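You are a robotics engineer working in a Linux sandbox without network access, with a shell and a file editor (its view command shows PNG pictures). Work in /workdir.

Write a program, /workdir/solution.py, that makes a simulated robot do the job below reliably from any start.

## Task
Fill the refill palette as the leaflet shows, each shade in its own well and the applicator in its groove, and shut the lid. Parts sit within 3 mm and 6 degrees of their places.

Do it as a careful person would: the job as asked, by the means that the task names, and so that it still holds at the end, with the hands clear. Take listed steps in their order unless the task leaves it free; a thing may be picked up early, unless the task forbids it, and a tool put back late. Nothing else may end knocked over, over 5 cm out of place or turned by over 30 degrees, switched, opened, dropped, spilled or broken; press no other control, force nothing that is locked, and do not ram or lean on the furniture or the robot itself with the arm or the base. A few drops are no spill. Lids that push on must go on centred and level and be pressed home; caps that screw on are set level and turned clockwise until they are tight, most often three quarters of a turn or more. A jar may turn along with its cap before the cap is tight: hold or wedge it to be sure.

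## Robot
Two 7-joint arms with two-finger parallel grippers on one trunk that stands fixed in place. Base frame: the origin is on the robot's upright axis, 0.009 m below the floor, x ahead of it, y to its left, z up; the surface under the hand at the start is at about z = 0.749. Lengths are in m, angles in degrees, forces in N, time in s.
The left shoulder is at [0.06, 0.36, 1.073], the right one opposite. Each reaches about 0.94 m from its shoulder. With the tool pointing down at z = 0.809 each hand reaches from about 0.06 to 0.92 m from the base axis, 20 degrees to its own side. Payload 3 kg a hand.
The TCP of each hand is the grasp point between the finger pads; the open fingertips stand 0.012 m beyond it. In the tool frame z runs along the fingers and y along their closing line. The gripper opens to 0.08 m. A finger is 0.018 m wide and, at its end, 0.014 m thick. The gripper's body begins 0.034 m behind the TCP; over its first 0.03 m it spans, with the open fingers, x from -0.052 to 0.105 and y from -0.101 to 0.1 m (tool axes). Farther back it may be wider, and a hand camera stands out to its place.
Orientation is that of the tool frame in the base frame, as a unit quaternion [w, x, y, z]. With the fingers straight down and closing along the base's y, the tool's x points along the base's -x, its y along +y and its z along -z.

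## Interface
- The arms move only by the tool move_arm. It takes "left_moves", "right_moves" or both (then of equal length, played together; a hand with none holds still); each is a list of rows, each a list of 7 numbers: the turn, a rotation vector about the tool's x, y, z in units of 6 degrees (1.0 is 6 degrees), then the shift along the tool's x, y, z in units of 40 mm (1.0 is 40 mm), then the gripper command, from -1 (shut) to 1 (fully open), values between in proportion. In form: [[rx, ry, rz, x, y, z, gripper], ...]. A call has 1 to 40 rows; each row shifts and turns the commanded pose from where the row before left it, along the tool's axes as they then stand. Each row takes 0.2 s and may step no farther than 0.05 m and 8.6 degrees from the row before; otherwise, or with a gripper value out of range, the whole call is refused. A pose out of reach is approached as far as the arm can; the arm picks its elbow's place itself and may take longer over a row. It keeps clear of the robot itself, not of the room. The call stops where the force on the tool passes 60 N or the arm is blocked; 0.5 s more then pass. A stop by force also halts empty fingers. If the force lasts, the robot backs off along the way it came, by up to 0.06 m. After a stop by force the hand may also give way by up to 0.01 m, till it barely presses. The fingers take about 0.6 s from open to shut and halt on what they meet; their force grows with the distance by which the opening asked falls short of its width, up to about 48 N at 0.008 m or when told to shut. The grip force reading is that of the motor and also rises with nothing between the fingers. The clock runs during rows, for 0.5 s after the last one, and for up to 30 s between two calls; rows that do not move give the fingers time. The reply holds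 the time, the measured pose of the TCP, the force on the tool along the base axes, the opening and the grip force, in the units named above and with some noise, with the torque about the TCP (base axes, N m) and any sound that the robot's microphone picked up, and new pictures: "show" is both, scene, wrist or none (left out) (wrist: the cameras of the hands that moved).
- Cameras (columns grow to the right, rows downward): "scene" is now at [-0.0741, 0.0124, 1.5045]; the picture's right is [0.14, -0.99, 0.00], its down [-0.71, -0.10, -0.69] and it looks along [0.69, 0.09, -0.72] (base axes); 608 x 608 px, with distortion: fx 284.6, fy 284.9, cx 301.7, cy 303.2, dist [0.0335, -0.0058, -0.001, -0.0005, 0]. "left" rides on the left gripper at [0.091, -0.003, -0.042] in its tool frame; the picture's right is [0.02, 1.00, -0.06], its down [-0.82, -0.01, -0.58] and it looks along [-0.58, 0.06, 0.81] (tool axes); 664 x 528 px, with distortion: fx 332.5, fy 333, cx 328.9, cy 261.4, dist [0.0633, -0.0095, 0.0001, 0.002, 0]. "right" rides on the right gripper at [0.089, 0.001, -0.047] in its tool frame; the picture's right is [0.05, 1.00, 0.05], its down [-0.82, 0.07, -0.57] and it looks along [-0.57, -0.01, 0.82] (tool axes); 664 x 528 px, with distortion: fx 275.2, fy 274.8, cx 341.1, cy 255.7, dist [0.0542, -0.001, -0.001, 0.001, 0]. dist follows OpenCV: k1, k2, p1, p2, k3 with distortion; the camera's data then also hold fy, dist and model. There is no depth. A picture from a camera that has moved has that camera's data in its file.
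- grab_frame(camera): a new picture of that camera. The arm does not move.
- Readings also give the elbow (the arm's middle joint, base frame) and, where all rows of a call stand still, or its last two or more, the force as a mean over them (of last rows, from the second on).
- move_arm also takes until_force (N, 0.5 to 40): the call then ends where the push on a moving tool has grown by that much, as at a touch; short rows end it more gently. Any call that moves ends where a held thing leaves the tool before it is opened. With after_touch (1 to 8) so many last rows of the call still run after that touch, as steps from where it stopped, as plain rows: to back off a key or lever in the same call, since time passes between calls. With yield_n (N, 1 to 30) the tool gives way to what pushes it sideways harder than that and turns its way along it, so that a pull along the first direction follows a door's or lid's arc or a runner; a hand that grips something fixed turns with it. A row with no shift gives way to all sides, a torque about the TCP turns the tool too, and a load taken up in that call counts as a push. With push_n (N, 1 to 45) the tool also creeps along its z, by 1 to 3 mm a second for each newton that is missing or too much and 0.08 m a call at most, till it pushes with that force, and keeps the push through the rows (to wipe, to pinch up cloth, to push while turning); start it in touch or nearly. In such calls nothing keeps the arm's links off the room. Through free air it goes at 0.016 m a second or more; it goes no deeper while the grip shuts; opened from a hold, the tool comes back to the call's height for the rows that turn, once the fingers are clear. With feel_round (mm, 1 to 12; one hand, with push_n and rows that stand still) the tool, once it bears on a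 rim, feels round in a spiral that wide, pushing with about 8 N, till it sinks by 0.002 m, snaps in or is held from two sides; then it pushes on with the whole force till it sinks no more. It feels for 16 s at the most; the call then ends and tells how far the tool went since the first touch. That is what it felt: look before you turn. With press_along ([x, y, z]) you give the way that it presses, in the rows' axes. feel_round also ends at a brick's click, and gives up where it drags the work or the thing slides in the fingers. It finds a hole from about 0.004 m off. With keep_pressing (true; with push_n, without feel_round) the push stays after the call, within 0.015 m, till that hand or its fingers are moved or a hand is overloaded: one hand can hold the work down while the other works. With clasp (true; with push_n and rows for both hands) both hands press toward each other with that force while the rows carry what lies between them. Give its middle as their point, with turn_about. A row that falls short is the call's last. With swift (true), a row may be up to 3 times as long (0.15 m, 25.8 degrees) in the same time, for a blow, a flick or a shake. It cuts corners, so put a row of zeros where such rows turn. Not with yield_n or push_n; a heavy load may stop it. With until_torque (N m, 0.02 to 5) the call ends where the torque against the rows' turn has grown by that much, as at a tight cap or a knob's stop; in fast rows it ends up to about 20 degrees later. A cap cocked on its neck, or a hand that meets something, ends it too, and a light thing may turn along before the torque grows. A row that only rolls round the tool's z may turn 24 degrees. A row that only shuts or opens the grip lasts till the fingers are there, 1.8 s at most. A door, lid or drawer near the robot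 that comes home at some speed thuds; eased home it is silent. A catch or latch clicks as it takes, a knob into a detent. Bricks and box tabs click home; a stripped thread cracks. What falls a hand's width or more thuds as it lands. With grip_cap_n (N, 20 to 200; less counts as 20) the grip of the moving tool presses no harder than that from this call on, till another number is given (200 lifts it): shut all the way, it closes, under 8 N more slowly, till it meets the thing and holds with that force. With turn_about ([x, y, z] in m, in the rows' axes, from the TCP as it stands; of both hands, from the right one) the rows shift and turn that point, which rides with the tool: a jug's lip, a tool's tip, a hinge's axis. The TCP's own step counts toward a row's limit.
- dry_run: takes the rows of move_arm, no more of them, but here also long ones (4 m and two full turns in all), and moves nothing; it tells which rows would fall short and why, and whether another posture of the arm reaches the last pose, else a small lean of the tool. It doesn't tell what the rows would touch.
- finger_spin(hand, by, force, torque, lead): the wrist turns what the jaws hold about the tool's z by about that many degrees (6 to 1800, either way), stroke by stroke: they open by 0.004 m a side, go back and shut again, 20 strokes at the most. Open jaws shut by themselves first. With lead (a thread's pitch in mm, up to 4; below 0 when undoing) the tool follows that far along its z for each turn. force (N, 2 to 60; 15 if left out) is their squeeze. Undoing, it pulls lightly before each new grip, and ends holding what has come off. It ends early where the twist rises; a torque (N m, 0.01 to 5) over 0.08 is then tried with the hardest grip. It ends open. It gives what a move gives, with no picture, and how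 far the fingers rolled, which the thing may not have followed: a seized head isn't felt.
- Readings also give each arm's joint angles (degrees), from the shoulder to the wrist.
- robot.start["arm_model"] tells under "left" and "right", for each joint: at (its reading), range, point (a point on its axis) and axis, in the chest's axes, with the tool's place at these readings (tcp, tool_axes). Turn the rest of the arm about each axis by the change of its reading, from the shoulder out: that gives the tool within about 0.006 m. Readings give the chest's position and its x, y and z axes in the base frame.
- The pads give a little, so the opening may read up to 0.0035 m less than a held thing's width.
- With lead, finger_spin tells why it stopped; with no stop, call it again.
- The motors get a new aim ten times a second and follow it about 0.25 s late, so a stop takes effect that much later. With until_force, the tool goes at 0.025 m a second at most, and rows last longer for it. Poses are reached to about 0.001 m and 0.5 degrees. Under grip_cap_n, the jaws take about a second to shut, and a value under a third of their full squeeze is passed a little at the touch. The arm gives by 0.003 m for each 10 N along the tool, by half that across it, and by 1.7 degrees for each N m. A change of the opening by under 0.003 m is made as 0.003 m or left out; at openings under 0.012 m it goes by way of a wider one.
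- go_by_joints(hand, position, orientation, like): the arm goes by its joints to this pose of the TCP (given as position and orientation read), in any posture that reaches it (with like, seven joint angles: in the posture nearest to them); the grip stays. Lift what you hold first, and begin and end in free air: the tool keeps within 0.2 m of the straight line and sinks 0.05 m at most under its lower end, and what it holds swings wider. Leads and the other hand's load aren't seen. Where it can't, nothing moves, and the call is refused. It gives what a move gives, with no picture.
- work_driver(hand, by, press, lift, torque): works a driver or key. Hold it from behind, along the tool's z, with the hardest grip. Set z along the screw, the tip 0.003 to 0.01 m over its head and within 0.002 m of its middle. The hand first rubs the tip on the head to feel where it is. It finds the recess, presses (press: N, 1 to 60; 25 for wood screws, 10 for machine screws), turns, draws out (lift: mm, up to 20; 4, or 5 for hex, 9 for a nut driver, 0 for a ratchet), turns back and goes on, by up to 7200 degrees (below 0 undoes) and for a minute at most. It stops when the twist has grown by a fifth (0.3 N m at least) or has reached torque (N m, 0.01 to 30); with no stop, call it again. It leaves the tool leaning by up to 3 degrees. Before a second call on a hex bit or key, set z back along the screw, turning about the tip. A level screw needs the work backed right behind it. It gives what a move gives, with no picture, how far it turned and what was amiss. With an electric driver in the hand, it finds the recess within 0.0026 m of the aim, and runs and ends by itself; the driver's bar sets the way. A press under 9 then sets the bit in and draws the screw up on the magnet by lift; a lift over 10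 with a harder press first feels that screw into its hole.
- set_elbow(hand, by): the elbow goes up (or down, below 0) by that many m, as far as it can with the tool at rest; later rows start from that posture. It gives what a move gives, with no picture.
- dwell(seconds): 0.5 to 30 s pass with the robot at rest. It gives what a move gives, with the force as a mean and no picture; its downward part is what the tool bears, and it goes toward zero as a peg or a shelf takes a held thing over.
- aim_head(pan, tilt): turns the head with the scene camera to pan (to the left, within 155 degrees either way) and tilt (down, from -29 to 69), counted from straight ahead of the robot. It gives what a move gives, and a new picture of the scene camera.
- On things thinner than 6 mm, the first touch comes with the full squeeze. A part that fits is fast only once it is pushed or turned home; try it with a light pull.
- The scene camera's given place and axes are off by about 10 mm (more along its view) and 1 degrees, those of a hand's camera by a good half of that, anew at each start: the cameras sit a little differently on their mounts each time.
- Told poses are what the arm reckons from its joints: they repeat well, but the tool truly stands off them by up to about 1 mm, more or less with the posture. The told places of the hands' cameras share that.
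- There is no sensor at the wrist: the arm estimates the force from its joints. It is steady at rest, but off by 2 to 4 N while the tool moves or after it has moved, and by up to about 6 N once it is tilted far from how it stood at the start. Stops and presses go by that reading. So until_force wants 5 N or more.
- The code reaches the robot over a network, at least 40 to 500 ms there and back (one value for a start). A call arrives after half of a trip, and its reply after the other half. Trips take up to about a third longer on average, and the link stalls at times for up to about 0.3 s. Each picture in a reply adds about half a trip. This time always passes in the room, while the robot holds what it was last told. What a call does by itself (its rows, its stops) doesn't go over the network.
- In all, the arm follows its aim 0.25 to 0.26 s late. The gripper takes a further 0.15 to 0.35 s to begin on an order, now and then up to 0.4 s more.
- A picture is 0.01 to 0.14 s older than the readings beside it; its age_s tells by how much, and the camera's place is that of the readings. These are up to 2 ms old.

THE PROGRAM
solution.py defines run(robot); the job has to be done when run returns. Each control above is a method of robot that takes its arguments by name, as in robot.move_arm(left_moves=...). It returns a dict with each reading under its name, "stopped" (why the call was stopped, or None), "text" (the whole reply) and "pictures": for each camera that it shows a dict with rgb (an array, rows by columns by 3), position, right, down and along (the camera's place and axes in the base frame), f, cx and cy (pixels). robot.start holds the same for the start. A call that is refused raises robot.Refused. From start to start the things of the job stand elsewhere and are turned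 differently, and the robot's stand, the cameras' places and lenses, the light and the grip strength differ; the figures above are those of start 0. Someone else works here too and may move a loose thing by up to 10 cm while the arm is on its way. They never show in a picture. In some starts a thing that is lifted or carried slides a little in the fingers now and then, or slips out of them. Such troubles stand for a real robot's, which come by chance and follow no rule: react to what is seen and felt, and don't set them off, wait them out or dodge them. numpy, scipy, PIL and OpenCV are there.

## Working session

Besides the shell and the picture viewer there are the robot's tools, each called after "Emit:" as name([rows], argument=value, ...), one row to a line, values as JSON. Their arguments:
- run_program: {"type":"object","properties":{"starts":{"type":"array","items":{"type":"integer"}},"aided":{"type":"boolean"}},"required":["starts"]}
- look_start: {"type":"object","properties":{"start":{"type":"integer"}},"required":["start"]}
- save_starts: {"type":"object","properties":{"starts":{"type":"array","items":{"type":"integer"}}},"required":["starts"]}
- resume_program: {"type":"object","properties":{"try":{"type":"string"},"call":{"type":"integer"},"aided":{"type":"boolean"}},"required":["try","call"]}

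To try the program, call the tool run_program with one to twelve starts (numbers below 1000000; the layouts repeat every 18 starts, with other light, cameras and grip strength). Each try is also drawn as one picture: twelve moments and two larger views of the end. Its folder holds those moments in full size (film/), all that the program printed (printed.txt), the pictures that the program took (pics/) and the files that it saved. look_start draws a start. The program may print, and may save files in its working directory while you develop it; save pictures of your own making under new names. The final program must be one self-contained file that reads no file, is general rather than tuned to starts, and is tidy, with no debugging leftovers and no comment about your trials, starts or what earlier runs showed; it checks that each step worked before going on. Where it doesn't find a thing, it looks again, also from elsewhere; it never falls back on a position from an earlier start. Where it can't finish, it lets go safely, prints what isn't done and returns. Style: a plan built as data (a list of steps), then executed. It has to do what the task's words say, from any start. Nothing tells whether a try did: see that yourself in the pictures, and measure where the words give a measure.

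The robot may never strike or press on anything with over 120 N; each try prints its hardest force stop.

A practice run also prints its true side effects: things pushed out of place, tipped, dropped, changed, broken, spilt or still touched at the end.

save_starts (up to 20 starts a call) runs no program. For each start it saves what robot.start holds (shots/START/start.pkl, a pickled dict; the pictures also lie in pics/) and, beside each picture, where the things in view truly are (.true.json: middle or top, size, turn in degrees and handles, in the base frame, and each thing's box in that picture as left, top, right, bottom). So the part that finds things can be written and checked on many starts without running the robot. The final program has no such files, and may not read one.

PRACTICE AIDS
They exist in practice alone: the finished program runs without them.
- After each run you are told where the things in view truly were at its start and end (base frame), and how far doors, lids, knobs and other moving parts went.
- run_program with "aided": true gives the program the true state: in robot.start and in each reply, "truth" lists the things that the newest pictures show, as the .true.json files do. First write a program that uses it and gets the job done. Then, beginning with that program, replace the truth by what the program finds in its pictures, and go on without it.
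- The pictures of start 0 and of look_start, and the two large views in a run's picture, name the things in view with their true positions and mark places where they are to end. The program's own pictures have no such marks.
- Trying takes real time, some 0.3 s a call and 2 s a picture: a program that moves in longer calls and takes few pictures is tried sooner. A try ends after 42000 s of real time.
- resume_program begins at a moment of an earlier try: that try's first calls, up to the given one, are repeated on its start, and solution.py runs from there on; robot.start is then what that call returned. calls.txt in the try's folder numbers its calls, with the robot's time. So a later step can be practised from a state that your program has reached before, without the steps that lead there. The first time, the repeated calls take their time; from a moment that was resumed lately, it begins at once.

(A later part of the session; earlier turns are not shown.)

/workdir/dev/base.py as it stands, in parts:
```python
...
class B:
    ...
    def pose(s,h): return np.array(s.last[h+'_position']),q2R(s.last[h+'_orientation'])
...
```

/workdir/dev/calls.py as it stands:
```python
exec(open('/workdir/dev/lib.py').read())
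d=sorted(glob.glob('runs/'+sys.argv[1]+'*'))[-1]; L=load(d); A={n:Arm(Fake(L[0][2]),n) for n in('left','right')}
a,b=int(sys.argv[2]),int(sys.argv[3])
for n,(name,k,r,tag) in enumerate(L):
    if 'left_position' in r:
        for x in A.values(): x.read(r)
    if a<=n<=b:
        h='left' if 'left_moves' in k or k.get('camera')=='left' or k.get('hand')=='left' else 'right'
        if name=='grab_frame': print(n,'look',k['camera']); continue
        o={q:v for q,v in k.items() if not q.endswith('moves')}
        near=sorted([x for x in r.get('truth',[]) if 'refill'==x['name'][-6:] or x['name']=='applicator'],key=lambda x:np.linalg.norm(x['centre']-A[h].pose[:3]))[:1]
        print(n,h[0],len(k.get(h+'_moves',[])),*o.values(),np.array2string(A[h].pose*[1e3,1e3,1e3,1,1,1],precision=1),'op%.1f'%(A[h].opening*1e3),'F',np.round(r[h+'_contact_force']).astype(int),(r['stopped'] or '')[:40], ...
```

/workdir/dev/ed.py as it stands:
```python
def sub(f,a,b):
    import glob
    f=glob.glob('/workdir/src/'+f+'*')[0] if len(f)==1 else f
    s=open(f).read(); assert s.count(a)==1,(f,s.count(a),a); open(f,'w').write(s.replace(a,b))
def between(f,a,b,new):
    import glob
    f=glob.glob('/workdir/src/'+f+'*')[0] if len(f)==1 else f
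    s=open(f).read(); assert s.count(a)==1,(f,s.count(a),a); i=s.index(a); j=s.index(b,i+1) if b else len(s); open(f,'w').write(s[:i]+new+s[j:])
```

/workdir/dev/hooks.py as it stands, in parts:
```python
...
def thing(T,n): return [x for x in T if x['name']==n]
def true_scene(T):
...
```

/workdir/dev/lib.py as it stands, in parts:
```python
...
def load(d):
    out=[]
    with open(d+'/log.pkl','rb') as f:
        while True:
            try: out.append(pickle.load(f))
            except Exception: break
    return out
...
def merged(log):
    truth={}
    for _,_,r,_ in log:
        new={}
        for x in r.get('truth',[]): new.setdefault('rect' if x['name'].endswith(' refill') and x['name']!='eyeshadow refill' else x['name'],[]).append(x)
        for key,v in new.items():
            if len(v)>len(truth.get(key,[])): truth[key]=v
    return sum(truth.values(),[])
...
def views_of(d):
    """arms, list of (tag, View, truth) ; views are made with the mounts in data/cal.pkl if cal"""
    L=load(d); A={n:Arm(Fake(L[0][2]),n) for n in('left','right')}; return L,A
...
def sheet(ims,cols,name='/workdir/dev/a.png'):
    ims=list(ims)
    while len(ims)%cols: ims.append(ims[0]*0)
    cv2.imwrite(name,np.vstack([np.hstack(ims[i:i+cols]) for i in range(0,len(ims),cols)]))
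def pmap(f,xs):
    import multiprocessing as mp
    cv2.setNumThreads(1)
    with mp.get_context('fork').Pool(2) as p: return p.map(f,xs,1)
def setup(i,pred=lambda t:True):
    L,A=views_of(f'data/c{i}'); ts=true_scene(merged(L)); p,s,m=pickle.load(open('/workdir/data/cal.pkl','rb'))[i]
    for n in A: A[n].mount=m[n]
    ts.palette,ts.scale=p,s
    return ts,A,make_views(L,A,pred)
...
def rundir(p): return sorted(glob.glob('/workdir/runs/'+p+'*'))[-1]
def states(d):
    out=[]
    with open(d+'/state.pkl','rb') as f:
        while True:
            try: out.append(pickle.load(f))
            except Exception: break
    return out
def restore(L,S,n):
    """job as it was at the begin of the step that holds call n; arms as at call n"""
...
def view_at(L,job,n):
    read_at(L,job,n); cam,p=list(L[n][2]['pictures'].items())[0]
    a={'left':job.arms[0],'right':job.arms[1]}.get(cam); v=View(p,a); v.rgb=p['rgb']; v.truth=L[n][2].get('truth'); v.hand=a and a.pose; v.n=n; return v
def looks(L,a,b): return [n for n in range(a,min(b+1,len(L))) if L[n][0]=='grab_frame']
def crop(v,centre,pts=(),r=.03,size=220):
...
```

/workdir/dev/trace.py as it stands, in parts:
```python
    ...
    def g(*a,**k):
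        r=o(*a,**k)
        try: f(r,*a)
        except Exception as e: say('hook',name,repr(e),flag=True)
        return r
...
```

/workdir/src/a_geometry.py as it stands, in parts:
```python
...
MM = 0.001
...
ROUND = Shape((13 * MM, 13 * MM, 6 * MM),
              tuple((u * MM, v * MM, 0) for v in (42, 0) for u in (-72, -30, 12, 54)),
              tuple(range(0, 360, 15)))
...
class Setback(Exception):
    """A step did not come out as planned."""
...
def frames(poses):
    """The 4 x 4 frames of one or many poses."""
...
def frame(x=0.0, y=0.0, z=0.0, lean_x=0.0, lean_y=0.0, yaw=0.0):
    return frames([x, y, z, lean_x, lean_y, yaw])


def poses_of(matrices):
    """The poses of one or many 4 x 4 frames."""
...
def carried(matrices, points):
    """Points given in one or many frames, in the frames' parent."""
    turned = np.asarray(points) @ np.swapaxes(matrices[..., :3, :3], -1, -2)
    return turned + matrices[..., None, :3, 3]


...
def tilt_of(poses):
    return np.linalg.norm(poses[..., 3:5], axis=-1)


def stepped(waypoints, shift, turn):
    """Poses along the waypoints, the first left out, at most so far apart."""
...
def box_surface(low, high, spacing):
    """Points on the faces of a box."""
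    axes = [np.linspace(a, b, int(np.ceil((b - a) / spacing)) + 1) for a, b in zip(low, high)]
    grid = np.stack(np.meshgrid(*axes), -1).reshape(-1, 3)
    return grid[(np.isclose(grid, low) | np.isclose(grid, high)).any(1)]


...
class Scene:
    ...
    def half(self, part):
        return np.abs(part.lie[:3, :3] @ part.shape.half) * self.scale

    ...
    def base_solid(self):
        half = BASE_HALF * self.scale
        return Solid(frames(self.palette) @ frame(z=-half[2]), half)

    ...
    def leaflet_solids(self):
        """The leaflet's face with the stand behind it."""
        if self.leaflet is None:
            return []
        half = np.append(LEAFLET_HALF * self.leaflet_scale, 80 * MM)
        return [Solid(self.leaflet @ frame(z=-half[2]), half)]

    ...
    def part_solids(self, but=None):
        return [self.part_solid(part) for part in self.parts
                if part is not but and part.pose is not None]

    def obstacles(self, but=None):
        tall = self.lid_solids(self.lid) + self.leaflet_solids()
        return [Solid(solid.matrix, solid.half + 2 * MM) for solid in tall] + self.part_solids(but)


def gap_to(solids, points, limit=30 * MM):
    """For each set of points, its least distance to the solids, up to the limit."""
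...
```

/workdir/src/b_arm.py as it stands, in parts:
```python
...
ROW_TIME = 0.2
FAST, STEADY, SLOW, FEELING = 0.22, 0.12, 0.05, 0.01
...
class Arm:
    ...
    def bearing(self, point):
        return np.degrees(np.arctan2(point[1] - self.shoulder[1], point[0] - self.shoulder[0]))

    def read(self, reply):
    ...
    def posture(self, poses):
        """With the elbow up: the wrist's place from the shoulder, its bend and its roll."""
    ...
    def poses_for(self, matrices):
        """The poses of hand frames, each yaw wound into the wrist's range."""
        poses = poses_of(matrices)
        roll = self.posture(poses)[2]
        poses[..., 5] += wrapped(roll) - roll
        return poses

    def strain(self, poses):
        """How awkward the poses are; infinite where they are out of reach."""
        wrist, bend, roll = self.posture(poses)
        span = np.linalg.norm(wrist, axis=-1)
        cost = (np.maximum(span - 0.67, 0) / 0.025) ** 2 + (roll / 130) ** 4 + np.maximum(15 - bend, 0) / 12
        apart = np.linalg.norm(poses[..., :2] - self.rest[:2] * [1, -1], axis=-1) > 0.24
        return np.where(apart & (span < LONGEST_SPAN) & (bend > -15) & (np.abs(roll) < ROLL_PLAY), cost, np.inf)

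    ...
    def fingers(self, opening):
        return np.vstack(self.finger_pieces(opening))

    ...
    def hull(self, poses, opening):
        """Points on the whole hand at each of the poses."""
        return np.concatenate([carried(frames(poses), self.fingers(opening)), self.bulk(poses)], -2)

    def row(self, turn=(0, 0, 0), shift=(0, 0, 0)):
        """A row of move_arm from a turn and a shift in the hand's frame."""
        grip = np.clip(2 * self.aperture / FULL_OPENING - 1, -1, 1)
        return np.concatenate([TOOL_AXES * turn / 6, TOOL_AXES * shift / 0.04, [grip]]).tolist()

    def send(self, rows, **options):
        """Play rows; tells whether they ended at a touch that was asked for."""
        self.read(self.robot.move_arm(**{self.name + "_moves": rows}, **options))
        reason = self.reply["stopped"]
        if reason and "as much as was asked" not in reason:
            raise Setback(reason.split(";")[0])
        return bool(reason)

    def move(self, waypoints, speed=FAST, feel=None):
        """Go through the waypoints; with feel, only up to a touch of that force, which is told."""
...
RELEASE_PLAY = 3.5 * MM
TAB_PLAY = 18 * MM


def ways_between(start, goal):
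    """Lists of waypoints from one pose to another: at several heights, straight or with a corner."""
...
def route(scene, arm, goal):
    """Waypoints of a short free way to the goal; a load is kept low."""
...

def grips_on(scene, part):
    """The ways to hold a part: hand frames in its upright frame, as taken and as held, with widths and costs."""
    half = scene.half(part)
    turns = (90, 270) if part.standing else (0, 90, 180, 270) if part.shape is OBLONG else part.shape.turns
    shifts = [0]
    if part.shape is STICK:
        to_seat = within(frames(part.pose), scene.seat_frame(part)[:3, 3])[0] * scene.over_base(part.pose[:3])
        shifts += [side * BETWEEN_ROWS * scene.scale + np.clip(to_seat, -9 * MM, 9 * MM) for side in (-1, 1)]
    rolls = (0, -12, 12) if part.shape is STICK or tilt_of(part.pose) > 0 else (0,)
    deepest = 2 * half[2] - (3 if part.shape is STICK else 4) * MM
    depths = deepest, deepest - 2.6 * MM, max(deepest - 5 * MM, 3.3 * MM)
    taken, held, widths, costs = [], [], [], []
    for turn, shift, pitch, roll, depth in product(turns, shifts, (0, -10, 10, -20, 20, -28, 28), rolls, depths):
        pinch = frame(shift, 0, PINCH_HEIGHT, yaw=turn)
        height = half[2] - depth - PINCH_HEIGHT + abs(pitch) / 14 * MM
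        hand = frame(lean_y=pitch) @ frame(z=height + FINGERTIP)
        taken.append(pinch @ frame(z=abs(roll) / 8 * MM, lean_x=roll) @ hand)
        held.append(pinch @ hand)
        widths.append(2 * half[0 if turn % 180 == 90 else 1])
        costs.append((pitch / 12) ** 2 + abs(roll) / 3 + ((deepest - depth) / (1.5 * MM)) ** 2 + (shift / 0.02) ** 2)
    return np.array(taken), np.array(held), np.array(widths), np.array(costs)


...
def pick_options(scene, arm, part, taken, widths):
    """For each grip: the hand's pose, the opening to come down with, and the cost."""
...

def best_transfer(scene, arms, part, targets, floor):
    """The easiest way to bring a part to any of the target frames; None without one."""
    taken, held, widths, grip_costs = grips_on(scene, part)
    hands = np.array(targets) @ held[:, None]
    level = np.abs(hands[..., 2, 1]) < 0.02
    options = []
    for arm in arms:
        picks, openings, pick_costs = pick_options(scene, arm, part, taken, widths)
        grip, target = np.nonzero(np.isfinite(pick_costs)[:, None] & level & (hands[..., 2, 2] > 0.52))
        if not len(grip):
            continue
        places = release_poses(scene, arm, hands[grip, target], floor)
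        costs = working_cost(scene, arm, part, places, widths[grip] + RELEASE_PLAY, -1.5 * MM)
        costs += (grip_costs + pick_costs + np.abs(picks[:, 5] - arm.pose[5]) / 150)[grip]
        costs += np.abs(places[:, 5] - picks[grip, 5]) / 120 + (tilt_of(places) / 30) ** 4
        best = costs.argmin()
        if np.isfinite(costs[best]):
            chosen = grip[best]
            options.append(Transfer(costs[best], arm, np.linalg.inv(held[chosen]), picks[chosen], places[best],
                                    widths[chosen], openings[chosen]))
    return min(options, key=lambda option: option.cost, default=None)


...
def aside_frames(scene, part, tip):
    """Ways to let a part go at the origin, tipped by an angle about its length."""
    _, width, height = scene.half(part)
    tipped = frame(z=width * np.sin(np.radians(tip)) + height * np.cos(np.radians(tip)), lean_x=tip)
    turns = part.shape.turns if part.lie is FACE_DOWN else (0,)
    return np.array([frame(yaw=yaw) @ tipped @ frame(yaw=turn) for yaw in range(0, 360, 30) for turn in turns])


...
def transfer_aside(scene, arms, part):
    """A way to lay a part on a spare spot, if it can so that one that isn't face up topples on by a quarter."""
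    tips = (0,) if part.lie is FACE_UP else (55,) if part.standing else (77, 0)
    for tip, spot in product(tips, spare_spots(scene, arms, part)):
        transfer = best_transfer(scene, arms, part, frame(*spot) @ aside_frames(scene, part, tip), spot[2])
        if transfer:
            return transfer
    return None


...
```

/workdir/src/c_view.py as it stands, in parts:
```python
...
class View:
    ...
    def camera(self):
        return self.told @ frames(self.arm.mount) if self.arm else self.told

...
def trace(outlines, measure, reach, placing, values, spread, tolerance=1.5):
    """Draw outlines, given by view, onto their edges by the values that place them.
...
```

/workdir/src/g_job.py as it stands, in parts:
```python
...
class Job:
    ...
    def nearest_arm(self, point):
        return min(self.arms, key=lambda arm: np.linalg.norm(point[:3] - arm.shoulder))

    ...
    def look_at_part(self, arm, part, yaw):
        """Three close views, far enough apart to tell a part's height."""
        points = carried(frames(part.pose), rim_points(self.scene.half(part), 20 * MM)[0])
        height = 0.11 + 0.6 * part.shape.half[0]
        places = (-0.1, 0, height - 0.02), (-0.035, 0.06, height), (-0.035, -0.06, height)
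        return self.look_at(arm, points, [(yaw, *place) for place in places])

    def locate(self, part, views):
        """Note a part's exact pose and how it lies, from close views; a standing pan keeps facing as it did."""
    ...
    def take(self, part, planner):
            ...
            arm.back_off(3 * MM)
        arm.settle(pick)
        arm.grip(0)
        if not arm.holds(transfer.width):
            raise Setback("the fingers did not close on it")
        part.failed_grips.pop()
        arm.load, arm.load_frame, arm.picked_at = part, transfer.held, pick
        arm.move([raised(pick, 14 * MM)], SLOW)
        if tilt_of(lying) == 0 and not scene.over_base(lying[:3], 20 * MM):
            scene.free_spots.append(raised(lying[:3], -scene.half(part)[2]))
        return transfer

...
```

```bash
cd /workdir && N=7 python dev/sum.py 022 | cut -c1-130; grep -n "^STICK\|^ROUND\|^OBLONG\|^WELL\|^BASE_HALF" src/a_geometry.py | cut -c1-150; sed -n 1,22p src/e_leaflet.py; cat > dev/x1.py <<'EOF'
exec(open('/workdir/dev/lib.py').read())
np.set_printoptions(linewidth=200,suppress=True,precision=3)
ims=[]
for d in sorted(glob.glob('runs/022*')):
    L=load(d); S=states(d)
    print(d[5:],*[np.abs(np.array([r[h+'_joint angles'] for _,_,r,_ in L if h+'_position' in r])[:,[0,2,4]]).max(0).round() for h in('left','right')],sum(x[0]=='go_by_joints' for x in L))
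    if '34' in d:
        n=[int(l.split()[1]) for l in open(d+'/trace.txt') if l[0]=='!' and 'touch seat oblong refill 2' in l][0]
        job=restore(L,S,n); sc=job.scene; a=job.arms['right_moves' in L[n][1]]; H=a.hull(a.pose,a.opening); F=carried(frames(a.pose),a.fingers(a.opening))
        print(n,a,a.pose,a.opening,'gap leaflet',gap_to(sc.leaflet_solids(),H),gap_to(sc.leaflet_solids(),F),'low',F[:,2].min(),[(L[m][2][a.name+'_contact_force'],L[m][2][a.name+'_ft_torque']) for m in(n-2,n,n+1)],a.reply[a.name+'_joint angles'])
        for m in looks(L,0,n)[-4:]: ims.append(crop(view_at(L,job,m),np.array([.85,-.02,.752]),[F[F[:,2]<.762]],r=.07,size=300))
    if '25' in d:
        n=[int(l[1:].split()[0]) for l in open(d+'/trace.txt') if 'inseat' in l][-1]; job=restore(L,S,n)
        N=[m for m in looks(L,0,n) if L[m][3]=='seat applicator']
        for m in N[1],N[5],N[6],N[-2]:
            v=view_at(L,job,m); x=thing(v.truth,'applicator')[0]; print(m,x['centre'],x['tilt'],x['yaw'],x['size']); ims.append(crop(v,np.array(x['centre']),r=.055,size=300))
    del L
sheet(ims,4)
EOF
python dev/x1.py
```

```text
== 022_start19 520 calls 12 parts, bad [] click
   350 FAILED seat oblong refill 1
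   423 shift oblong refill 1 2.78 0.93 0.17
== 022_start25 489 calls 12 parts, bad [('appli0', [-1.0, 1.0, -0.0], 90)] click
   405 FAILED seat applicator
   417 measure [ 709.4 -108.1 11.7 0. 0. 19.7] 0.95 up [ -0.6 -0.1 0.7 20.7 -90. ]
   438 inseat True 0.95 [-0.5 -0.1 0.5 0. 1.9 0.7] true [ 0. 0. 0.1 -89. 90. ]
   457 moved refill palette [-5.  0. -1.] in swing lid 10
   478 track True 0.91 [-2.5 -0.2 -0.3 -0.3]
== 022_start27 491 calls 12 parts, bad [] click
   122 track True 0.93 [ 2.5 0.2 0.5 -0.8]
   141 measure [621.7 207.2 11.8 0. 0. 0. ] 0.91 up 0.90 [2.7 0.2 0. 0. 0. ]
   457 moved refill palette [-8. -4.  0.] in swing lid 10
== 022_start34 435 calls 12 parts, bad [('blush1', [-259.0, 190.0, 0.0], 0), ('appli0', [226.0, -111.0, -2.0], 6)] NO CLICK
   89 FAILED seat eyeshadow 6
   370 touch seat oblong refill 2 [0.2 0.4 7.3]
   370 FAILED seat oblong refill 2
   388 FAILED seat oblong refill 2
   425 FAILED seat oblong refill 2
   426 FAILED seat oblong refill 2
   427 FAILED seat oblong refill 2
   ... 10
32:ROUND = Shape((13 * MM, 13 * MM, 6 * MM),
35:OBLONG = Shape((19 * MM, 13 * MM, 6 * MM), tuple((u * MM, -42 * MM, 0) for u in (-65, -9, 47)))
36:STICK = Shape((50 * MM, 5.25 * MM, 5.25 * MM), ((84 * MM, 0, 90),))
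37:BASE_HALF = np.array([100, 68, 6]) * MM
38:WELL_DEPTH = 6 * MM
# ---------------------------------------------------------------- the leaflet

# On the sheet, in mm from its middle: the lines between the panels, the places with much
# ink as (left, right, bottom, top), and the drawing of the filled palette from above.
LEAFLET_COLUMNS, LEAFLET_ROWS = (-203, -68, 68, 203), (-145, -13, 119)
LEAFLET_INK = [(-200, 20, 125, 144), (72, 200, -30, -15), (73, 198, -128, -45), (-62, 58, -118, -50),
               (-198, -80, -118, -50), (-170, -105, -5, 38), (-35, 30, -5, 38), (100, 165, -5, 38)]
DRAWING_CENTRE, DRAWING_SCALE = np.array([135.8, -86.3, 0]) * MM, 0.615
LEAFLET_LEAN = 60


def leaflet_frame(scene, values):
    """The sheet's frame from the place of its lower edge, its yaw, its lean and its scale."""
    x, y, yaw, lean, scale = values
    return frame(x, y, scene.table + 3 * MM, yaw=yaw) @ frame(lean_x=lean) @ frame(y=LEAFLET_HALF[1] * scale)


def search_leaflet(scene, views):
    """The place and yaw of the leaflet at which its pattern of ink best matches the views."""
    step = 6 * MM
    margin = LEAFLET_HALF + 4 * step
    x, y, _ = np.moveaxis(plane_grid(-margin, (margin[0], LEAFLET_HALF[1]), 0, step), -1, 0)
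022_start19 [ 41.  36. 117.] [42. 37. 32.] 30
022_start25 [102.  74. 101.] [42. 38. 32.] 23
395 [0.758, -0.162, 0.75] 0 -30.0 [0.01, 0.097, 0.01]
415 [0.71, -0.108, 0.75] 90 -91.0 [0.01, 0.097, 0.01]
417 [0.71, -0.108, 0.75] 90 -91.0 [0.01, 0.097, 0.01]
436 [0.641, -0.04, 0.75] 90 -164.0 [0.01, 0.097, 0.01]
022_start27 [ 43.  34. 101.] [41. 34. 28.] 26
022_start34 [48. 36. 40.] [37. 24. 21.] 24
370 left [  0.834  -0.014   0.769 -11.904 -27.698 -47.395] 0.0499 gap leaflet 0.03 0.03 low 0.7463989063416063 [([-0.4, -3.3, -1.9], [0.17, -0.16, 0.14]), ([0.2, -1.1, 0.8], [0.03, 0.11, 0.11]), ([0.0, -1.5, 0.4], [0.11, 0.02, 0.15])] [22.8, 75.0, 4.8, 53.0, -11.9, 22.3, -14.8]
```

View /workdir/dev/a.png

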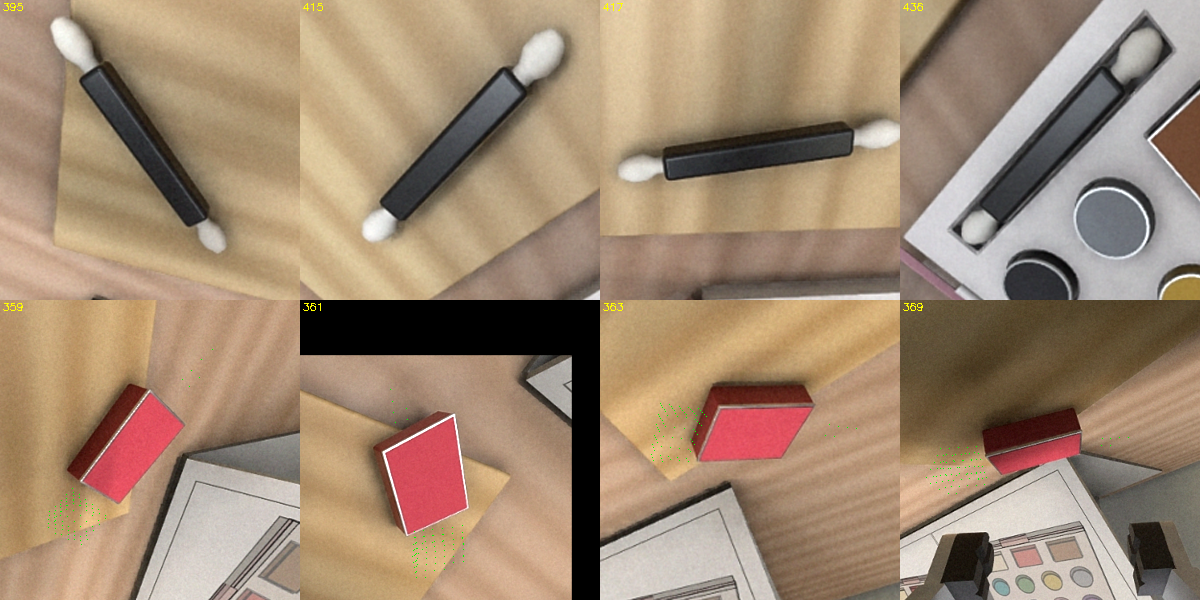

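```bash
cd /workdir && awk '($1=="!"?$2:$1)>=350 && ($1=="!"?$2:$1)<=390' runs/022_start34/trace.txt | cut -c1-130; python dev/calls.py 022_start34 364 371 j | cut -c1-200; cat > dev/x1.py <<'EOF'
exec(open('/workdir/dev/lib.py').read())
np.set_printoptions(linewidth=200,suppress=True,precision=3)
d=rundir('022_start34'); L=load(d); S=states(d); job=restore(L,S,427); sc=job.scene; p=sc.parts[9]; print(p.pose,poses_of(sc.leaflet))
taken,held,w,c=grips_on(sc,p)
for arm in job.arms:
    P=arm.poses_for(frames(p.pose)@taken); st=arm.strain(P); span=np.linalg.norm(arm.posture(P)[0],axis=-1); g=gap_to(sc.obstacles(but=p),arm.hull(P,.04))
    for i in range(0,len(P),3):
        if span[i]<.73: print(arm,P[i,3:],span[i].round(3),st[i].round(1),(g[i]*1e3).round(1),np.round(arm.posture(P[i])[1:]))
EOF
python dev/x1.py
```

```text
  357 track True 0.95 [-1.2 -0.1 -1.   0.5]
  357 inseat True 1.00 [-0.5  0.   0.7 -1.6  0.2  0.1] true [ 2.2  0.2  1.  -0.5 -0. ]
  357 STEP seat oblong refill 2 cpu 108
  363 measure [838.3 -15.9  11.3   0.    0.   45.6] 0.99 up 0.87 [-0.7  0.1 -1.2  0.6  0. ]
  369 shift oblong refill 2 1.02 1.00 0.24
! 370 touch seat oblong refill 2 [0.2 0.4 7.3]
! 370 FAILED seat oblong refill 2
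  370 STEP let go cpu 110
  372 STEP find parts cpu 110
  379 STEP seat oblong refill 2 cpu 112
  388 measure [838.  -16.6  12.3   0.    0.   45.5] 0.99 up 0.52 [-1.  -0.6 -0.2  0.5  0. ]
! 388 FAILED seat oblong refill 2
  388 STEP let go cpu 113
  389 STEP seat oblong refill 3 cpu 117
364 l 1 20 [779.2 -71.8 879.3 -14.3 -26.4 -39.6] op49.9 F [-1 -1  0]  ([839, -16, 752], 0) [ 28  55   4  73 -10  22  -2]
365 l 5 [833.6 -14.9 798.5 -11.8 -27.6 -47.6] op49.9 F [-1 -2 -1]  ([839, -16, 752], 0) [ 23  70   5  57 -12  23 -15]
366 l 1 [833.8 -13.2 799.8 -11.8 -27.7 -47.5] op49.9 F [-1 -2 -1]  ([839, -16, 752], 0) [ 23  70   5  58 -12  22 -14]
367 l 1 [833.5 -14.1 798.2 -12.1 -27.9 -46.8] op49.9 F [ 0 -1 -1]  ([839, -16, 752], 0) [ 23  70   5  58 -12  22 -14]
368 l 1 [833.6 -14.2 799.6 -11.8 -28.2 -47.6] op49.9 F [ 0 -3 -2]  ([839, -16, 752], 0) [ 23  70   4  58 -12  22 -14]
369 look left
370 l 10 6 [833.9 -13.6 768.9 -11.9 -27.7 -47.4] op49.9 F [ 0 -1  1] stopped in row 10 (left hand): the force ([839, -16, 753], 0) [ 23  75   5  53 -12  22 -15]
371 l 4 [833.9 -13.6 769.  -11.8 -27.7 -47.4] op49.9 F [ 0 -2  0]  ([839, -16, 752], 0) [ 23  75   5  53 -12  22 -15]
[ 0.838 -0.017  0.752  0.     0.    45.485] [  0.925  -0.254   0.872  -9.237 -58.905 -98.912]
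left [ -14.022  -14.261 -224.515] 0.726 inf 22.3 [  48. -160.]
left [ -19.631  -19.966 -224.515] 0.71 inf 30.0 [  31. -168.]
left [-14.022 -14.261 -44.515] 0.726 inf 30.0 [48. 20.]
left [-19.631 -19.966 -44.515] 0.71 inf 30.0 [31. 12.]
right [ 14.261 -14.022  45.485] 0.713 inf -8.5 [ 42. -15.]
right [ 19.966 -19.631  45.485] 0.698 1.2 -4.5 [27. -7.]
right [ 14.261 -14.022 225.485] 0.713 inf -8.5 [ 42. 165.]
right [ 19.966 -19.631 225.485] 0.698 inf -4.5 [ 27. 173.]
```

```bash
cd /workdir && sed -n 23,45p dev/hooks.py | cut -c1-220; ls data shots | tr '\n' ' '; grep -l "transfer_to_seat\|plan_filling" dev/*.py
```

```text
def thing(T,n): return [x for x in T if x['name']==n]
def true_scene(T):
    P=thing(T,'refill palette')[0]; lid=thing(T,'refill palette lid')
    yaw=P['yaw']
    if lid:
        d=np.subtract(lid[0]['handles'][0],P['centre'])
        if lid[0]['now']>130: yaw=yaw+np.clip(wrapped(np.degrees(np.arctan2(d[1],d[0]))-90-yaw),-.5,.5)
    sc=Scene(np.array([*P['centre'][:2],P['foot_top_z'][1],0,0,yaw]),(P['size'][0]+P['size'][1])/0.336,lid[0]['now'] if lid else 140)
    for L in thing(T,'palette leaflet'):
        sc.leaflet=frame(*L['centre'],yaw=L['yaw'])@frame(y=-.021,lean_x=60); sc.leaflet_scale=L['size'][0]/0.42
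    n={ROUND:0,OBLONG:0,STICK:0}
    for x in T:
        sh=ROUND if x['name']=='eyeshadow refill' else OBLONG if x['name'].endswith(' refill') else STICK if x['name']=='applicator' else None
        if sh:
            sc.parts.append(Part(x['name'][:5]+str(n[sh]),sh,sh.seats[n[sh]],np.array([*x['centre'],0,0,0 if sh is ROUND else x['yaw']+90*(sh is STICK)]))); n[sh]+=1
            sc.parts[-1].tilt=x['tilt']
    return sc
data: c0 c1 c10 c11 c12 c13 c14 c15 c16 c17 c2 c3 c4 c5 c6 c7 c8 c9 cal.pkl col.pkl col2.pkl r9.pkl shine.pkl truth.pkl  shots: 0 1 10 11 12 13 14 15 16 17 18 19 2 20 21 22 23 24 25 26 27 28 29 3 30 31 32 33 34 35 36 4 5 54 6 7 8 9 dev/e5.py
dev/q.py
dev/t3.py
dev/t4.py
```

```bash
cd /workdir && cat > dev/e1.py <<'EOF'
exec(open('/workdir/dev/ed.py').read())
sub('b','def grips_on(scene, part):','def grips_on(scene, part, pitches):')
sub('b','tilt_of(part.pose) > 0 else','tilt_of(part.pose) > 1 else')
sub('b','product(turns, shifts, (0, -10, 10, -20, 20, -28, 28), rolls, depths)','product(turns, shifts, pitches, rolls, depths)')
sub('b','TAB_PLAY = 18 * MM\n','TAB_PLAY = 18 * MM\nPITCHES = 0, -10, 10, -20, 20, -28, 28\nFAR_PITCHES = *PITCHES, -37, 37, -45, 45\n')
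sub('b','def best_transfer(scene, arms, part, targets, floor):','def best_transfer(scene, arms, part, targets, floor, pitches=PITCHES):')
sub('b','= grips_on(scene, part)','= grips_on(scene, part, pitches)')
sub('b','''        transfer = best_transfer(scene, arms, part, frame(*spot) @ aside_frames(scene, part, tip), spot[2])
''','''        targets = frame(*spot) @ aside_frames(scene, part, tip)
        transfer = best_transfer(scene, arms, part, targets, spot[2], FAR_PITCHES)
''')
sub('g','if tilt_of(lying) == 0 and','if tilt_of(lying) < 1 and')
EOF
python dev/e1.py; cat > dev/mc.py <<'EOF'
exec(open('/workdir/dev/lib.py').read())
def one(i):
    L,A=views_of(f'data/c{i}'); T=merged(L); del L; sc=true_scene(T); arms=list(A.values()); rng=np.random.default_rng(i); out=[]
    if sc.leaflet is None: return []
    for k in range(36):
        p=sc.parts[k%12]; old=p.pose.copy(); moved=k>=12
        for _ in range(50):
            a=rng.uniform(0,6.28); r=rng.uniform(.05,.1) if moved else rng.uniform(0,.02)
            p.pose=old+[r*np.cos(a),r*np.sin(a),0,0,0,0 if p.shape is ROUND else rng.uniform(-40,40)]
            pts=carried(frames(p.pose),box_surface(-sc.half(p),sc.half(p),.005))
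            if gap_to(sc.leaflet_solids()+sc.part_solids(but=p)+[sc.base_solid()],pts)>.008: break
        def ok(pitches,skews=(0,)):
            for lid in 137,30,90:
                s=replace(sc,lid=lid,parts=[p]); taken,held,w,c=grips_on(s,p,pitches)
                for sk,arm in product(skews,arms):
                    if np.isfinite(pick_options(s,arm,p,frame(yaw=sk)@taken,w+abs(sk)/2500)[2]).any(): return True
            return False
        lev=0 if ok(PITCHES) else 1 if ok(FAR_PITCHES[7:]) else 2 if p.shape is not ROUND and ok(FAR_PITCHES,(-25,25)) else 3
        out.append((i,p.name,moved,lev,p.pose[[0,1,5]].round(2),round(gap_to(sc.leaflet_solids(),pts,.2),3),round(min(np.linalg.norm(p.pose[:2]-a.shoulder[:2]) for a in arms),3))); p.pose=old
    return out
R=sum(pmap(one,range(18)),[])
for m in False,True: print(m,Counter(r[3] for r in R if r[2]==m))
for r in R:
    if r[3]>1: print(*r)
EOF
time python dev/mc.py
```

```text
False Counter({0: 216})
True Counter({0: 424, 1: 3, 3: 3, 2: 2})
10 highl0 True 2 [  0.8   -0.05 214.97] 0.046 0.801
12 eyesh4 True 3 [ 0.94 -0.24  0.  ] 0.034 0.891
12 eyesh3 True 3 [ 0.9  -0.06  0.  ] 0.014 0.889
16 blush1 True 3 [ 0.89  0.01 75.29] 0.028 0.9
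17 appli0 True 2 [  0.88  -0.15 -69.75] 0.06 0.844
real	2m57.529s
user	5m27.250s
sys	0m19.474s
```

```bash
cd /workdir && cat > dev/e1.py <<'EOF'
exec(open('/workdir/dev/ed.py').read())
sub('g','''        if transfer:
            self.locate(part, self.look_at_part(transfer.arm, part, transfer.pick[5]))
            transfer = planner(scene, [transfer.arm], part) or planner(scene, self.arms, part)
''','''        arm = transfer.arm if transfer else self.nearest_arm(part.pose)
        self.locate(part, self.look_at_part(arm, part, transfer.pick[5] if transfer else arm.bearing(part.pose)))
        transfer = planner(scene, [arm], part) or planner(scene, self.arms, part)
''')
EOF
python dev/e1.py; cat > dev/inject3.py <<'EOF'
# let every part fall once on its way
_dropped=set(); _rng=np.random.default_rng(5); _travel=travel
def travel(scene,arm,goal):
    if not arm.load or arm.load.name in _dropped: return _travel(scene,arm,goal)
    _dropped.add(arm.load.name)
    way=[arm.pose,*route(scene,arm,goal)]; legs=np.linalg.norm(np.diff(way,axis=0)[:,:3],axis=1)
    s=np.random.default_rng(int(abs(goal[0])*1e7)).uniform(.1,.98)*legs.sum(); i=int(np.searchsorted(np.cumsum(legs),s))
    for w in way[1:i+1]:
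        if np.abs(w-arm.pose).max()>.0025: arm.move([w],STEADY)
    end=way[i]+(way[i+1]-way[i])*(s-legs[:i].sum())/legs[i]
    M=frames(np.vstack([arm.pose,stepped([arm.pose,end],STEADY*ROW_TIME,8)]))
    rows=[arm.row(Rotation.from_matrix(m[:3,:3]).as_rotvec(degrees=True),m[:3,3]) for m in np.linalg.inv(M[:-1])@M[1:]]
    arm.aperture=arm.opening+.008
    for r in rows[-3:]: r[6]=arm.row()[6]
    arm.send(rows); raise Setback('dropped')
EOF
./build.sh dev dev/inject3.py; cat build.sh
```

```text
1947 solution.py
#!/bin/sh
# build.sh [dev]
cd /workdir; python - "$@" <<'P'
import glob,sys
F=sorted(glob.glob('src/*.py'))+(['dev/hooks.py','dev/trace.py']+sys.argv[2:] if len(sys.argv)>1 else [])
open('solution.py','w').write('\n\n\n'.join(open(f).read().strip('\n') for f in F)+'\n')
P
python -c "import solution" && wc -l solution.py
```

Emit:
run_program(starts=[34,20,22,24], aided=true)

```text
start 34: the program ran to its end; ended at 1400 s after 763 calls; force stops 0; side effects: none; picture: runs/023_start34/film.png
truly, at the start (base frame, m): refill palette middle [0.605, -0.218, 0.746], turned -111.0 degrees; eyeshadow refill middle [0.674, -0.051, 0.752], turned -109.0 degrees; eyeshadow refill middle [0.71, -0.425, 0.752], turned -36.0 degrees; eyeshadow refill middle [0.575, -0.451, 0.752], turned 140.0 degrees; eyeshadow refill middle [0.498, -0.439, 0.752], turned 26.0 degrees; eyeshadow refill middle [0.73, -0.034, 0.752], turned -162.0 degrees; eyeshadow refill middle [0.637, 0.065, 0.752], turned -148.0 degrees; eyeshadow refill middle [0.611, -0.381, 0.752], turned 57.0 degrees; eyeshadow refill middle [0.792, 0.043, 0.752], turned 160.0 degrees; bronzer refill middle [0.732, 0.081, 0.752], turned 173.0 degrees; blush refill middle [0.839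, -0.016, 0.752], turned 45.0 degrees; highlighter refill middle [0.676, -0.403, 0.752], turned 68.0 degrees; applicator middle [0.754, -0.475, 0.749], turned -118.0 degrees; shade board middle [0.617, -0.418, 0.743], turned -94.0 degrees; refill palette lid middle [0.724, -0.264, 0.789], turned to 140.0 degrees (shut 0.0, open 140.0); shade board middle [0.73, 0.014, 0.743], turned -91.0 degrees
truly, at the end (base frame, m): refill palette middle [0.596, -0.218, 0.746], turned -112.0 degrees; eyeshadow refill middle [0.659, -0.168, 0.752], turned -119.0 degrees; eyeshadow refill middle [0.644, -0.205, 0.752], turned -160.0 degrees; eyeshadow refill middle [0.629, -0.243, 0.752], turned 140.0 degrees; eyeshadow refill middle [0.615, -0.281, 0.752], turned 19.0 degrees; eyeshadow refill middle [0.621, -0.153, 0.752], turned -168.0 degrees; eyeshadow refill middle [0.606, -0.19, 0.752], turned 128.0 degrees; eyeshadow refill middle [0.592, -0.229, 0.752], turned 46.0 degrees; eyeshadow refill middle [0.577, -0.266, 0.752], turned 141.0 degrees; bronzer refill middle [0.581, -0.144, 0.752], turned -112.0 degrees; blush refill middle [0.561, -0.195, 0.752], turned 68.0 degrees; highlighter refill middle [0.541, -0.245, 0.752], turned 69.0 degrees; applicator middle [0.565, -0.293, 0.751], turned -112.0 degrees; shade board middle [0.617, -0.418, 0.743], turned -94.0 degrees
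truly, parts that move: refill palette lid turns from 0 (shut) to 140 (open) degrees: 140 at the start, -0 to 140 on the way, -0 at the end
seat eyeshadow 6: dropped
seat eyeshadow 8: dropped
seat eyeshadow 5: dropped
seat eyeshadow 1: dropped
seat eyeshadow 7: dropped
seat eyeshadow 2: dropped
seat eyeshadow 4: dropped
seat eyeshadow 3: dropped
seat oblong refill 1: dropped
seat oblong refill 2: there is no room to take it
seat oblong refill 3: dropped
seat oblong refill 2: dropped
seat applicator: dropped
The palette is filled and its lid is shut.

start 20: the program ran to its end; ended at 1397 s after 788 calls; force stops 0; side effects: none; picture: runs/023_start20/film.png
truly, at the start (base frame, m): refill palette middle [0.603, -0.145, 0.75], turned -99.0 degrees; eyeshadow refill middle [0.759, -0.009, 0.756], turned -73.0 degrees; eyeshadow refill middle [0.577, 0.131, 0.756], turned 97.0 degrees; eyeshadow refill middle [0.488, -0.302, 0.753], turned -12.0 degrees; eyeshadow refill middle [0.56, -0.323, 0.756], turned 66.0 degrees; eyeshadow refill middle [0.561, -0.374, 0.756], turned 122.0 degrees; eyeshadow refill middle [0.704, 0.111, 0.756], turned -123.0 degrees; eyeshadow refill middle [0.658, -0.013, 0.75], turned -56.0 degrees; eyeshadow refill middle [0.685, -0.303, 0.756], turned 55.0 degrees; bronzer refill middle [0.61, -0.318, 0.756], turned 35.0 degrees; blush refill middle [0.755, 0.077, 0.756], turned 14.0 degrees; highlighter refill middle [0.648, 0.073, 0.756], turned -171.0 degrees; applicator middle [0.734, -0.427, 0.754], turned 3.0 degrees; shade board middle [0.676, 0.072, 0.747], turned -112.0 degrees; shade board middle [0.597, -0.366, 0.747], turned -83.0 degrees; refill palette lid middle [0.728, -0.165, 0.792], turned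 to 140.0 degrees (shut 0.0, open 140.0)
truly, at the end (base frame, m): refill palette middle [0.593, -0.142, 0.75], turned -99.0 degrees; eyeshadow refill middle [0.643, -0.08, 0.756], turned 7.0 degrees; eyeshadow refill middle [0.637, -0.12, 0.756], turned 68.0 degrees; eyeshadow refill middle [0.631, -0.16, 0.756], turned 2.0 degrees; eyeshadow refill middle [0.625, -0.2, 0.756], turned 56.0 degrees; eyeshadow refill middle [0.603, -0.074, 0.756], turned 147.0 degrees; eyeshadow refill middle [0.597, -0.114, 0.756], turned -132.0 degrees; eyeshadow refill middle [0.591, -0.154, 0.756], turned -53.0 degrees; eyeshadow refill middle [0.585, -0.194, 0.756], turned 75.0 degrees; bronzer refill middle [0.562, -0.075, 0.756], turned 81.0 degrees; blush refill middle [0.554, -0.128, 0.756], turned 81.0 degrees; highlighter refill middle [0.546, -0.181, 0.756], turned -99.0 degrees; applicator middle [0.581, -0.222, 0.755], turned -99.0 degrees; shade board middle [0.597, -0.366, 0.747], turned -83.0 degrees
truly, parts that move: refill palette lid turns from 0 (shut) to 140 (open) degrees: 140 at the start, -0 to 140 on the way, -0 at the end
seat eyeshadow 2: dropped
seat eyeshadow 6: dropped
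seat eyeshadow 1: dropped
seat eyeshadow 7: dropped
seat eyeshadow 1: there is no room to take it
seat eyeshadow 3: dropped
seat eyeshadow 8: dropped
seat eyeshadow 4: dropped
seat eyeshadow 5: dropped
seat oblong refill 2: dropped
seat oblong refill 3: dropped
seat oblong refill 1: dropped
seat applicator: dropped
The palette is filled and its lid is shut.

start 22: the simulator could not run this start; take another

start 24: the program ran to its end; ended at 1516 s after 842 calls; force stops 0; side effects: none; picture: runs/023_start24/film.png
truly, at the start (base frame, m): refill palette middle [0.646, 0.025, 0.741], turned -92.0 degrees; eyeshadow refill middle [0.601, 0.274, 0.746], turned -102.0 degrees; eyeshadow refill middle [0.728, 0.206, 0.746], turned -42.0 degrees; eyeshadow refill middle [0.604, -0.195, 0.746], turned 95.0 degrees; eyeshadow refill middle [0.679, -0.194, 0.746], turned 152.0 degrees; eyeshadow refill middle [0.634, -0.129, 0.746], turned -177.0 degrees; eyeshadow refill middle [0.633, -0.233, 0.746], turned 134.0 degrees; eyeshadow refill middle [0.777, 0.222, 0.746], turned 10.0 degrees; eyeshadow refill middle [0.701, 0.328, 0.741], turned 94.0 degrees; bronzer refill middle [0.68, 0.185, 0.746], turned -60.0 degrees; blush refill middle [0.716, -0.129, 0.746], turned 132.0 degrees; highlighter refill middle [0.763, 0.281, 0.746], turned -117.0 degrees; applicator middle [0.744, -0.282, 0.746], turned 149.0 degrees; shade board middle [0.695, -0.197, 0.738], turned -103.0 degrees; shade board middle [0.692, 0.234, 0.738], turned -88.0 degrees; refill palette lid middle [0.77, 0.021, 0.782], turned to 140.0 degrees (shut 0.0, open 140.0)
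truly, at the end (base frame, m): refill palette middle [0.638, 0.023, 0.741], turned -90.0 degrees; eyeshadow refill middle [0.677, 0.091, 0.746], turned -97.0 degrees; eyeshadow refill middle [0.677, 0.051, 0.746], turned -37.0 degrees; eyeshadow refill middle [0.677, 0.012, 0.746], turned 94.0 degrees; eyeshadow refill middle [0.677, -0.028, 0.746], turned 92.0 degrees; eyeshadow refill middle [0.638, 0.091, 0.746], turned 179.0 degrees; eyeshadow refill middle [0.638, 0.051, 0.746], turned 132.0 degrees; eyeshadow refill middle [0.637, 0.012, 0.746], turned 23.0 degrees; eyeshadow refill middle [0.637, -0.028, 0.746], turned 64.0 degrees; bronzer refill middle [0.598, 0.085, 0.746], turned -90.0 degrees; blush refill middle [0.598, 0.032, 0.746], turned 90.0 degrees; highlighter refill middle [0.598, -0.021, 0.746], turned -90.0 degrees; applicator middle [0.637, -0.056, 0.746], turned -91.0 degrees
truly, parts that move: refill palette lid turns from 0 (shut) to 140 (open) degrees: 140 at the start, -0 to 140 on the way, -0 at the end
seat eyeshadow 8: dropped
seat eyeshadow 1: dropped
seat eyeshadow 7: dropped
seat eyeshadow 2: dropped
seat eyeshadow 5: dropped
seat eyeshadow 5: there is no room to take it
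seat eyeshadow 4: dropped
seat eyeshadow 3: dropped
seat eyeshadow 6: dropped
seat oblong refill 3: dropped
seat oblong refill 1: dropped
seat oblong refill 2: dropped
seat applicator: dropped
The palette is filled and its lid is shut.
```

```bash
cd /workdir; rm -rf runs/023_start22; N=60 python dev/sum.py 023 | grep -v "FAILED seat\|went" | cut -c1-120 | head -50
```

```text
== 023_start20 789 calls 12 parts, bad [] click
   78 measure [592.6 109.2 17.4 0. 0. 0. ] 1.00 up 0.44 [-5.4 0.2 4.8 0. 0. ]
   211 touch seat eyeshadow 7 [0.1 0.5 4.6]
   256 measure [664.2 -45.8 11.7 0. 0. -8.3] 0.94 side -0.01 0.67 -0.07 [ 0.2 -0.8 -1.8 0. -90. ]
   466 measure [664.6 -46.1 12.9 0. 0. 171.2] 0.80 side 0.03 0.12 0.04 [ 0.6 -1.1 -0.6 0. -90. ]
   499 track True 0.74 [ 2.7 -0.8 -1. 1. ]
   742 moved refill palette [-13.   2.   1.] in swing lid 10
== 023_start24 843 calls 12 parts, bad [('appli0', [-1.0, 0.0, 1.0], 180)] click
   301 measure [ 638.9 -100. 8.8 -17.4 4.3 -0. ] 0.89 down 0.01 [-0.1 -0. -0.3 0. 0.9]
   664 moved refill palette [-4. -1.  0.] in swing lid 90
   678 moved refill palette [-5.  1.  0.] in swing lid 90
   769 measure [ 652.6 -146.4 10.3 0. 0. 19.6] 0.98 up [ -0.4 -0.4 -0.8 -0.4 -180. ]
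   779 track True 0.58 [ 5.1 -0.4 0.2 -0.1]
   793 inseat True 0.98 [ 0.9 -0.1 -0.3 0. 1.5 0.5] true [ 1.1 0.2 0.5 -0.1 180. ]
== 023_start34 764 calls 12 parts, bad [('eyesh5', [-1.0, -1.0, 0.0], 180)] click
   219 inseat True 0.91 [ 0.2 0.6 -0.5 -3.3 1.6 0. ] true [ 0.7 -1.5 1. -0. 180. ]
   441 measure [ 575.2 -448.5 11.8 0. 0. 0. ] 0.87 up 0.71 [ 0.2 2.5 -0.8 0. 0. ]
   595 moved refill palette [-1. -6.  0.] in seat oblong refill 3
   732 moved refill palette [-8.  5.  0.] in swing lid 10
```

```bash
cd /workdir && tr() { awk -v a=$2 -v b=$3 '($1=="!"?$2:$1)>=a && ($1=="!"?$2:$1)<=b' runs/$1/trace.txt | cut -c1-130; }; tr 023_start34 70 95; echo; tr 023_start34 195 219; echo; tr 023_start34 575 600; echo; tr 023_start20 70 92; cat > dev/x1.py <<'EOF'
exec(open('/workdir/dev/lib.py').read())
np.set_printoptions(linewidth=200,suppress=True,precision=3)
ims=[]
for run,ns in ('023_start34',(None,219)),('023_start20',(78,)):
    d=rundir(run); L=load(d); S=states(d)
    M=[int(l[1:].split()[0]) for l in open(d+'/trace.txt') if ' measure' in l]
    for n in ns:
        n=n or max(m for m in M if m<219); job=restore(L,S,n); i=int(job.step.split()[-1])-1
        for m in looks(L,0,n)[-3:]:
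            v=view_at(L,job,m); x=thing(v.truth,'eyeshadow refill')[i]; print(m,x['centre'],x['tilt'],v.camera[:3,3]-x['centre']); ims.append(crop(v,np.array(x['centre']),r=.025,size=200))
    del L
sheet(ims,6)
EOF
python dev/x1.py
```

```text
  72 STEP seat eyeshadow 6 cpu 39
  78 measure [637.3  67.1  11.9   0.    0.    0. ] 0.91 up 0.56 [ 0.3  2.1 -0.7  0.   0. ]
  83 shift eyeshadow 6 0.65 1.00 0.35
  88 took right 0.15 [ 0.  0. 15.] -1.27
! 89 FAILED seat eyeshadow 6
  89 STEP let go cpu 44
  91 STEP find parts cpu 44
  95 STEP seat eyeshadow 8 cpu 60

  197 measure [625.  -86.8   6.4   0.    0.    0. ] 0.94 up 0.07 [0. 0. 0. 0. 0.]
  201 shift eyeshadow 6 1.05 0.97 0.29
  206 took right 0.26 [  0.   0. 120.] -0.97
  209 track True 0.95 [ 0.1  1.4 -1.   0.3]
  219 track True 0.93 [ 0.1  1.3 -1.   0.3]
! 219 inseat True 0.91 [ 0.2  0.6 -0.5 -3.3  1.6  0. ] true [  0.7  -1.5   1.   -0.  180. ]
  219 STEP seat eyeshadow 1 cpu 135

  576 took right 5.97 [ 9.3 -3.7 68.6] -0.57
! 578 FAILED seat oblong refill 3
  578 STEP let go cpu 232
  580 STEP find parts cpu 232
  584 STEP seat oblong refill 3 cpu 239
  590 measure [ 594.7 -351.2   12.4    0.     0.    69.1] 0.85 up 0.45 -0.01 0.01 [ 0.7  1.8 -0.1  0.1  0. ]
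  593 shift oblong refill 3 0.50 1.00 0.22
  596 took right 3.55 [  0.    0.  -20.9] -0.48
  598 track True 0.84 [-0.4  1.  -1.  -0.3]

  72 STEP seat eyeshadow 2 cpu 41
! 78 measure [592.6 109.2  17.4   0.    0.    0. ] 1.00 up 0.44 [-5.4  0.2  4.8  0.   0. ]
  83 shift eyeshadow 2 1.86 0.75 0.25
  89 took right 0.21 [ 0.  0. 15.] -1.23
! 90 FAILED seat eyeshadow 2
  90 STEP let go cpu 47
  92 STEP find parts cpu 47Traceback (most recent call last):
  File "/workdir/dev/x1.py", line 10, in <module>
    v=view_at(L,job,m); x=thing(v.truth,'eyeshadow refill')[i]; print(m,x['centre'],x['tilt'],v.camera[:3,3]-x['centre']); ims.append(crop(v,np.array(x['centre']),r=.025,size=200))
                          ~~~~~~~~~~~~~~~~~~~~~~~~~~~~~~~~~^^^
IndexError: list index out of range
```

View /workdir/dev/a.png

```text
The path /workdir/dev/a.png does not exist. Please provide a valid path.
```

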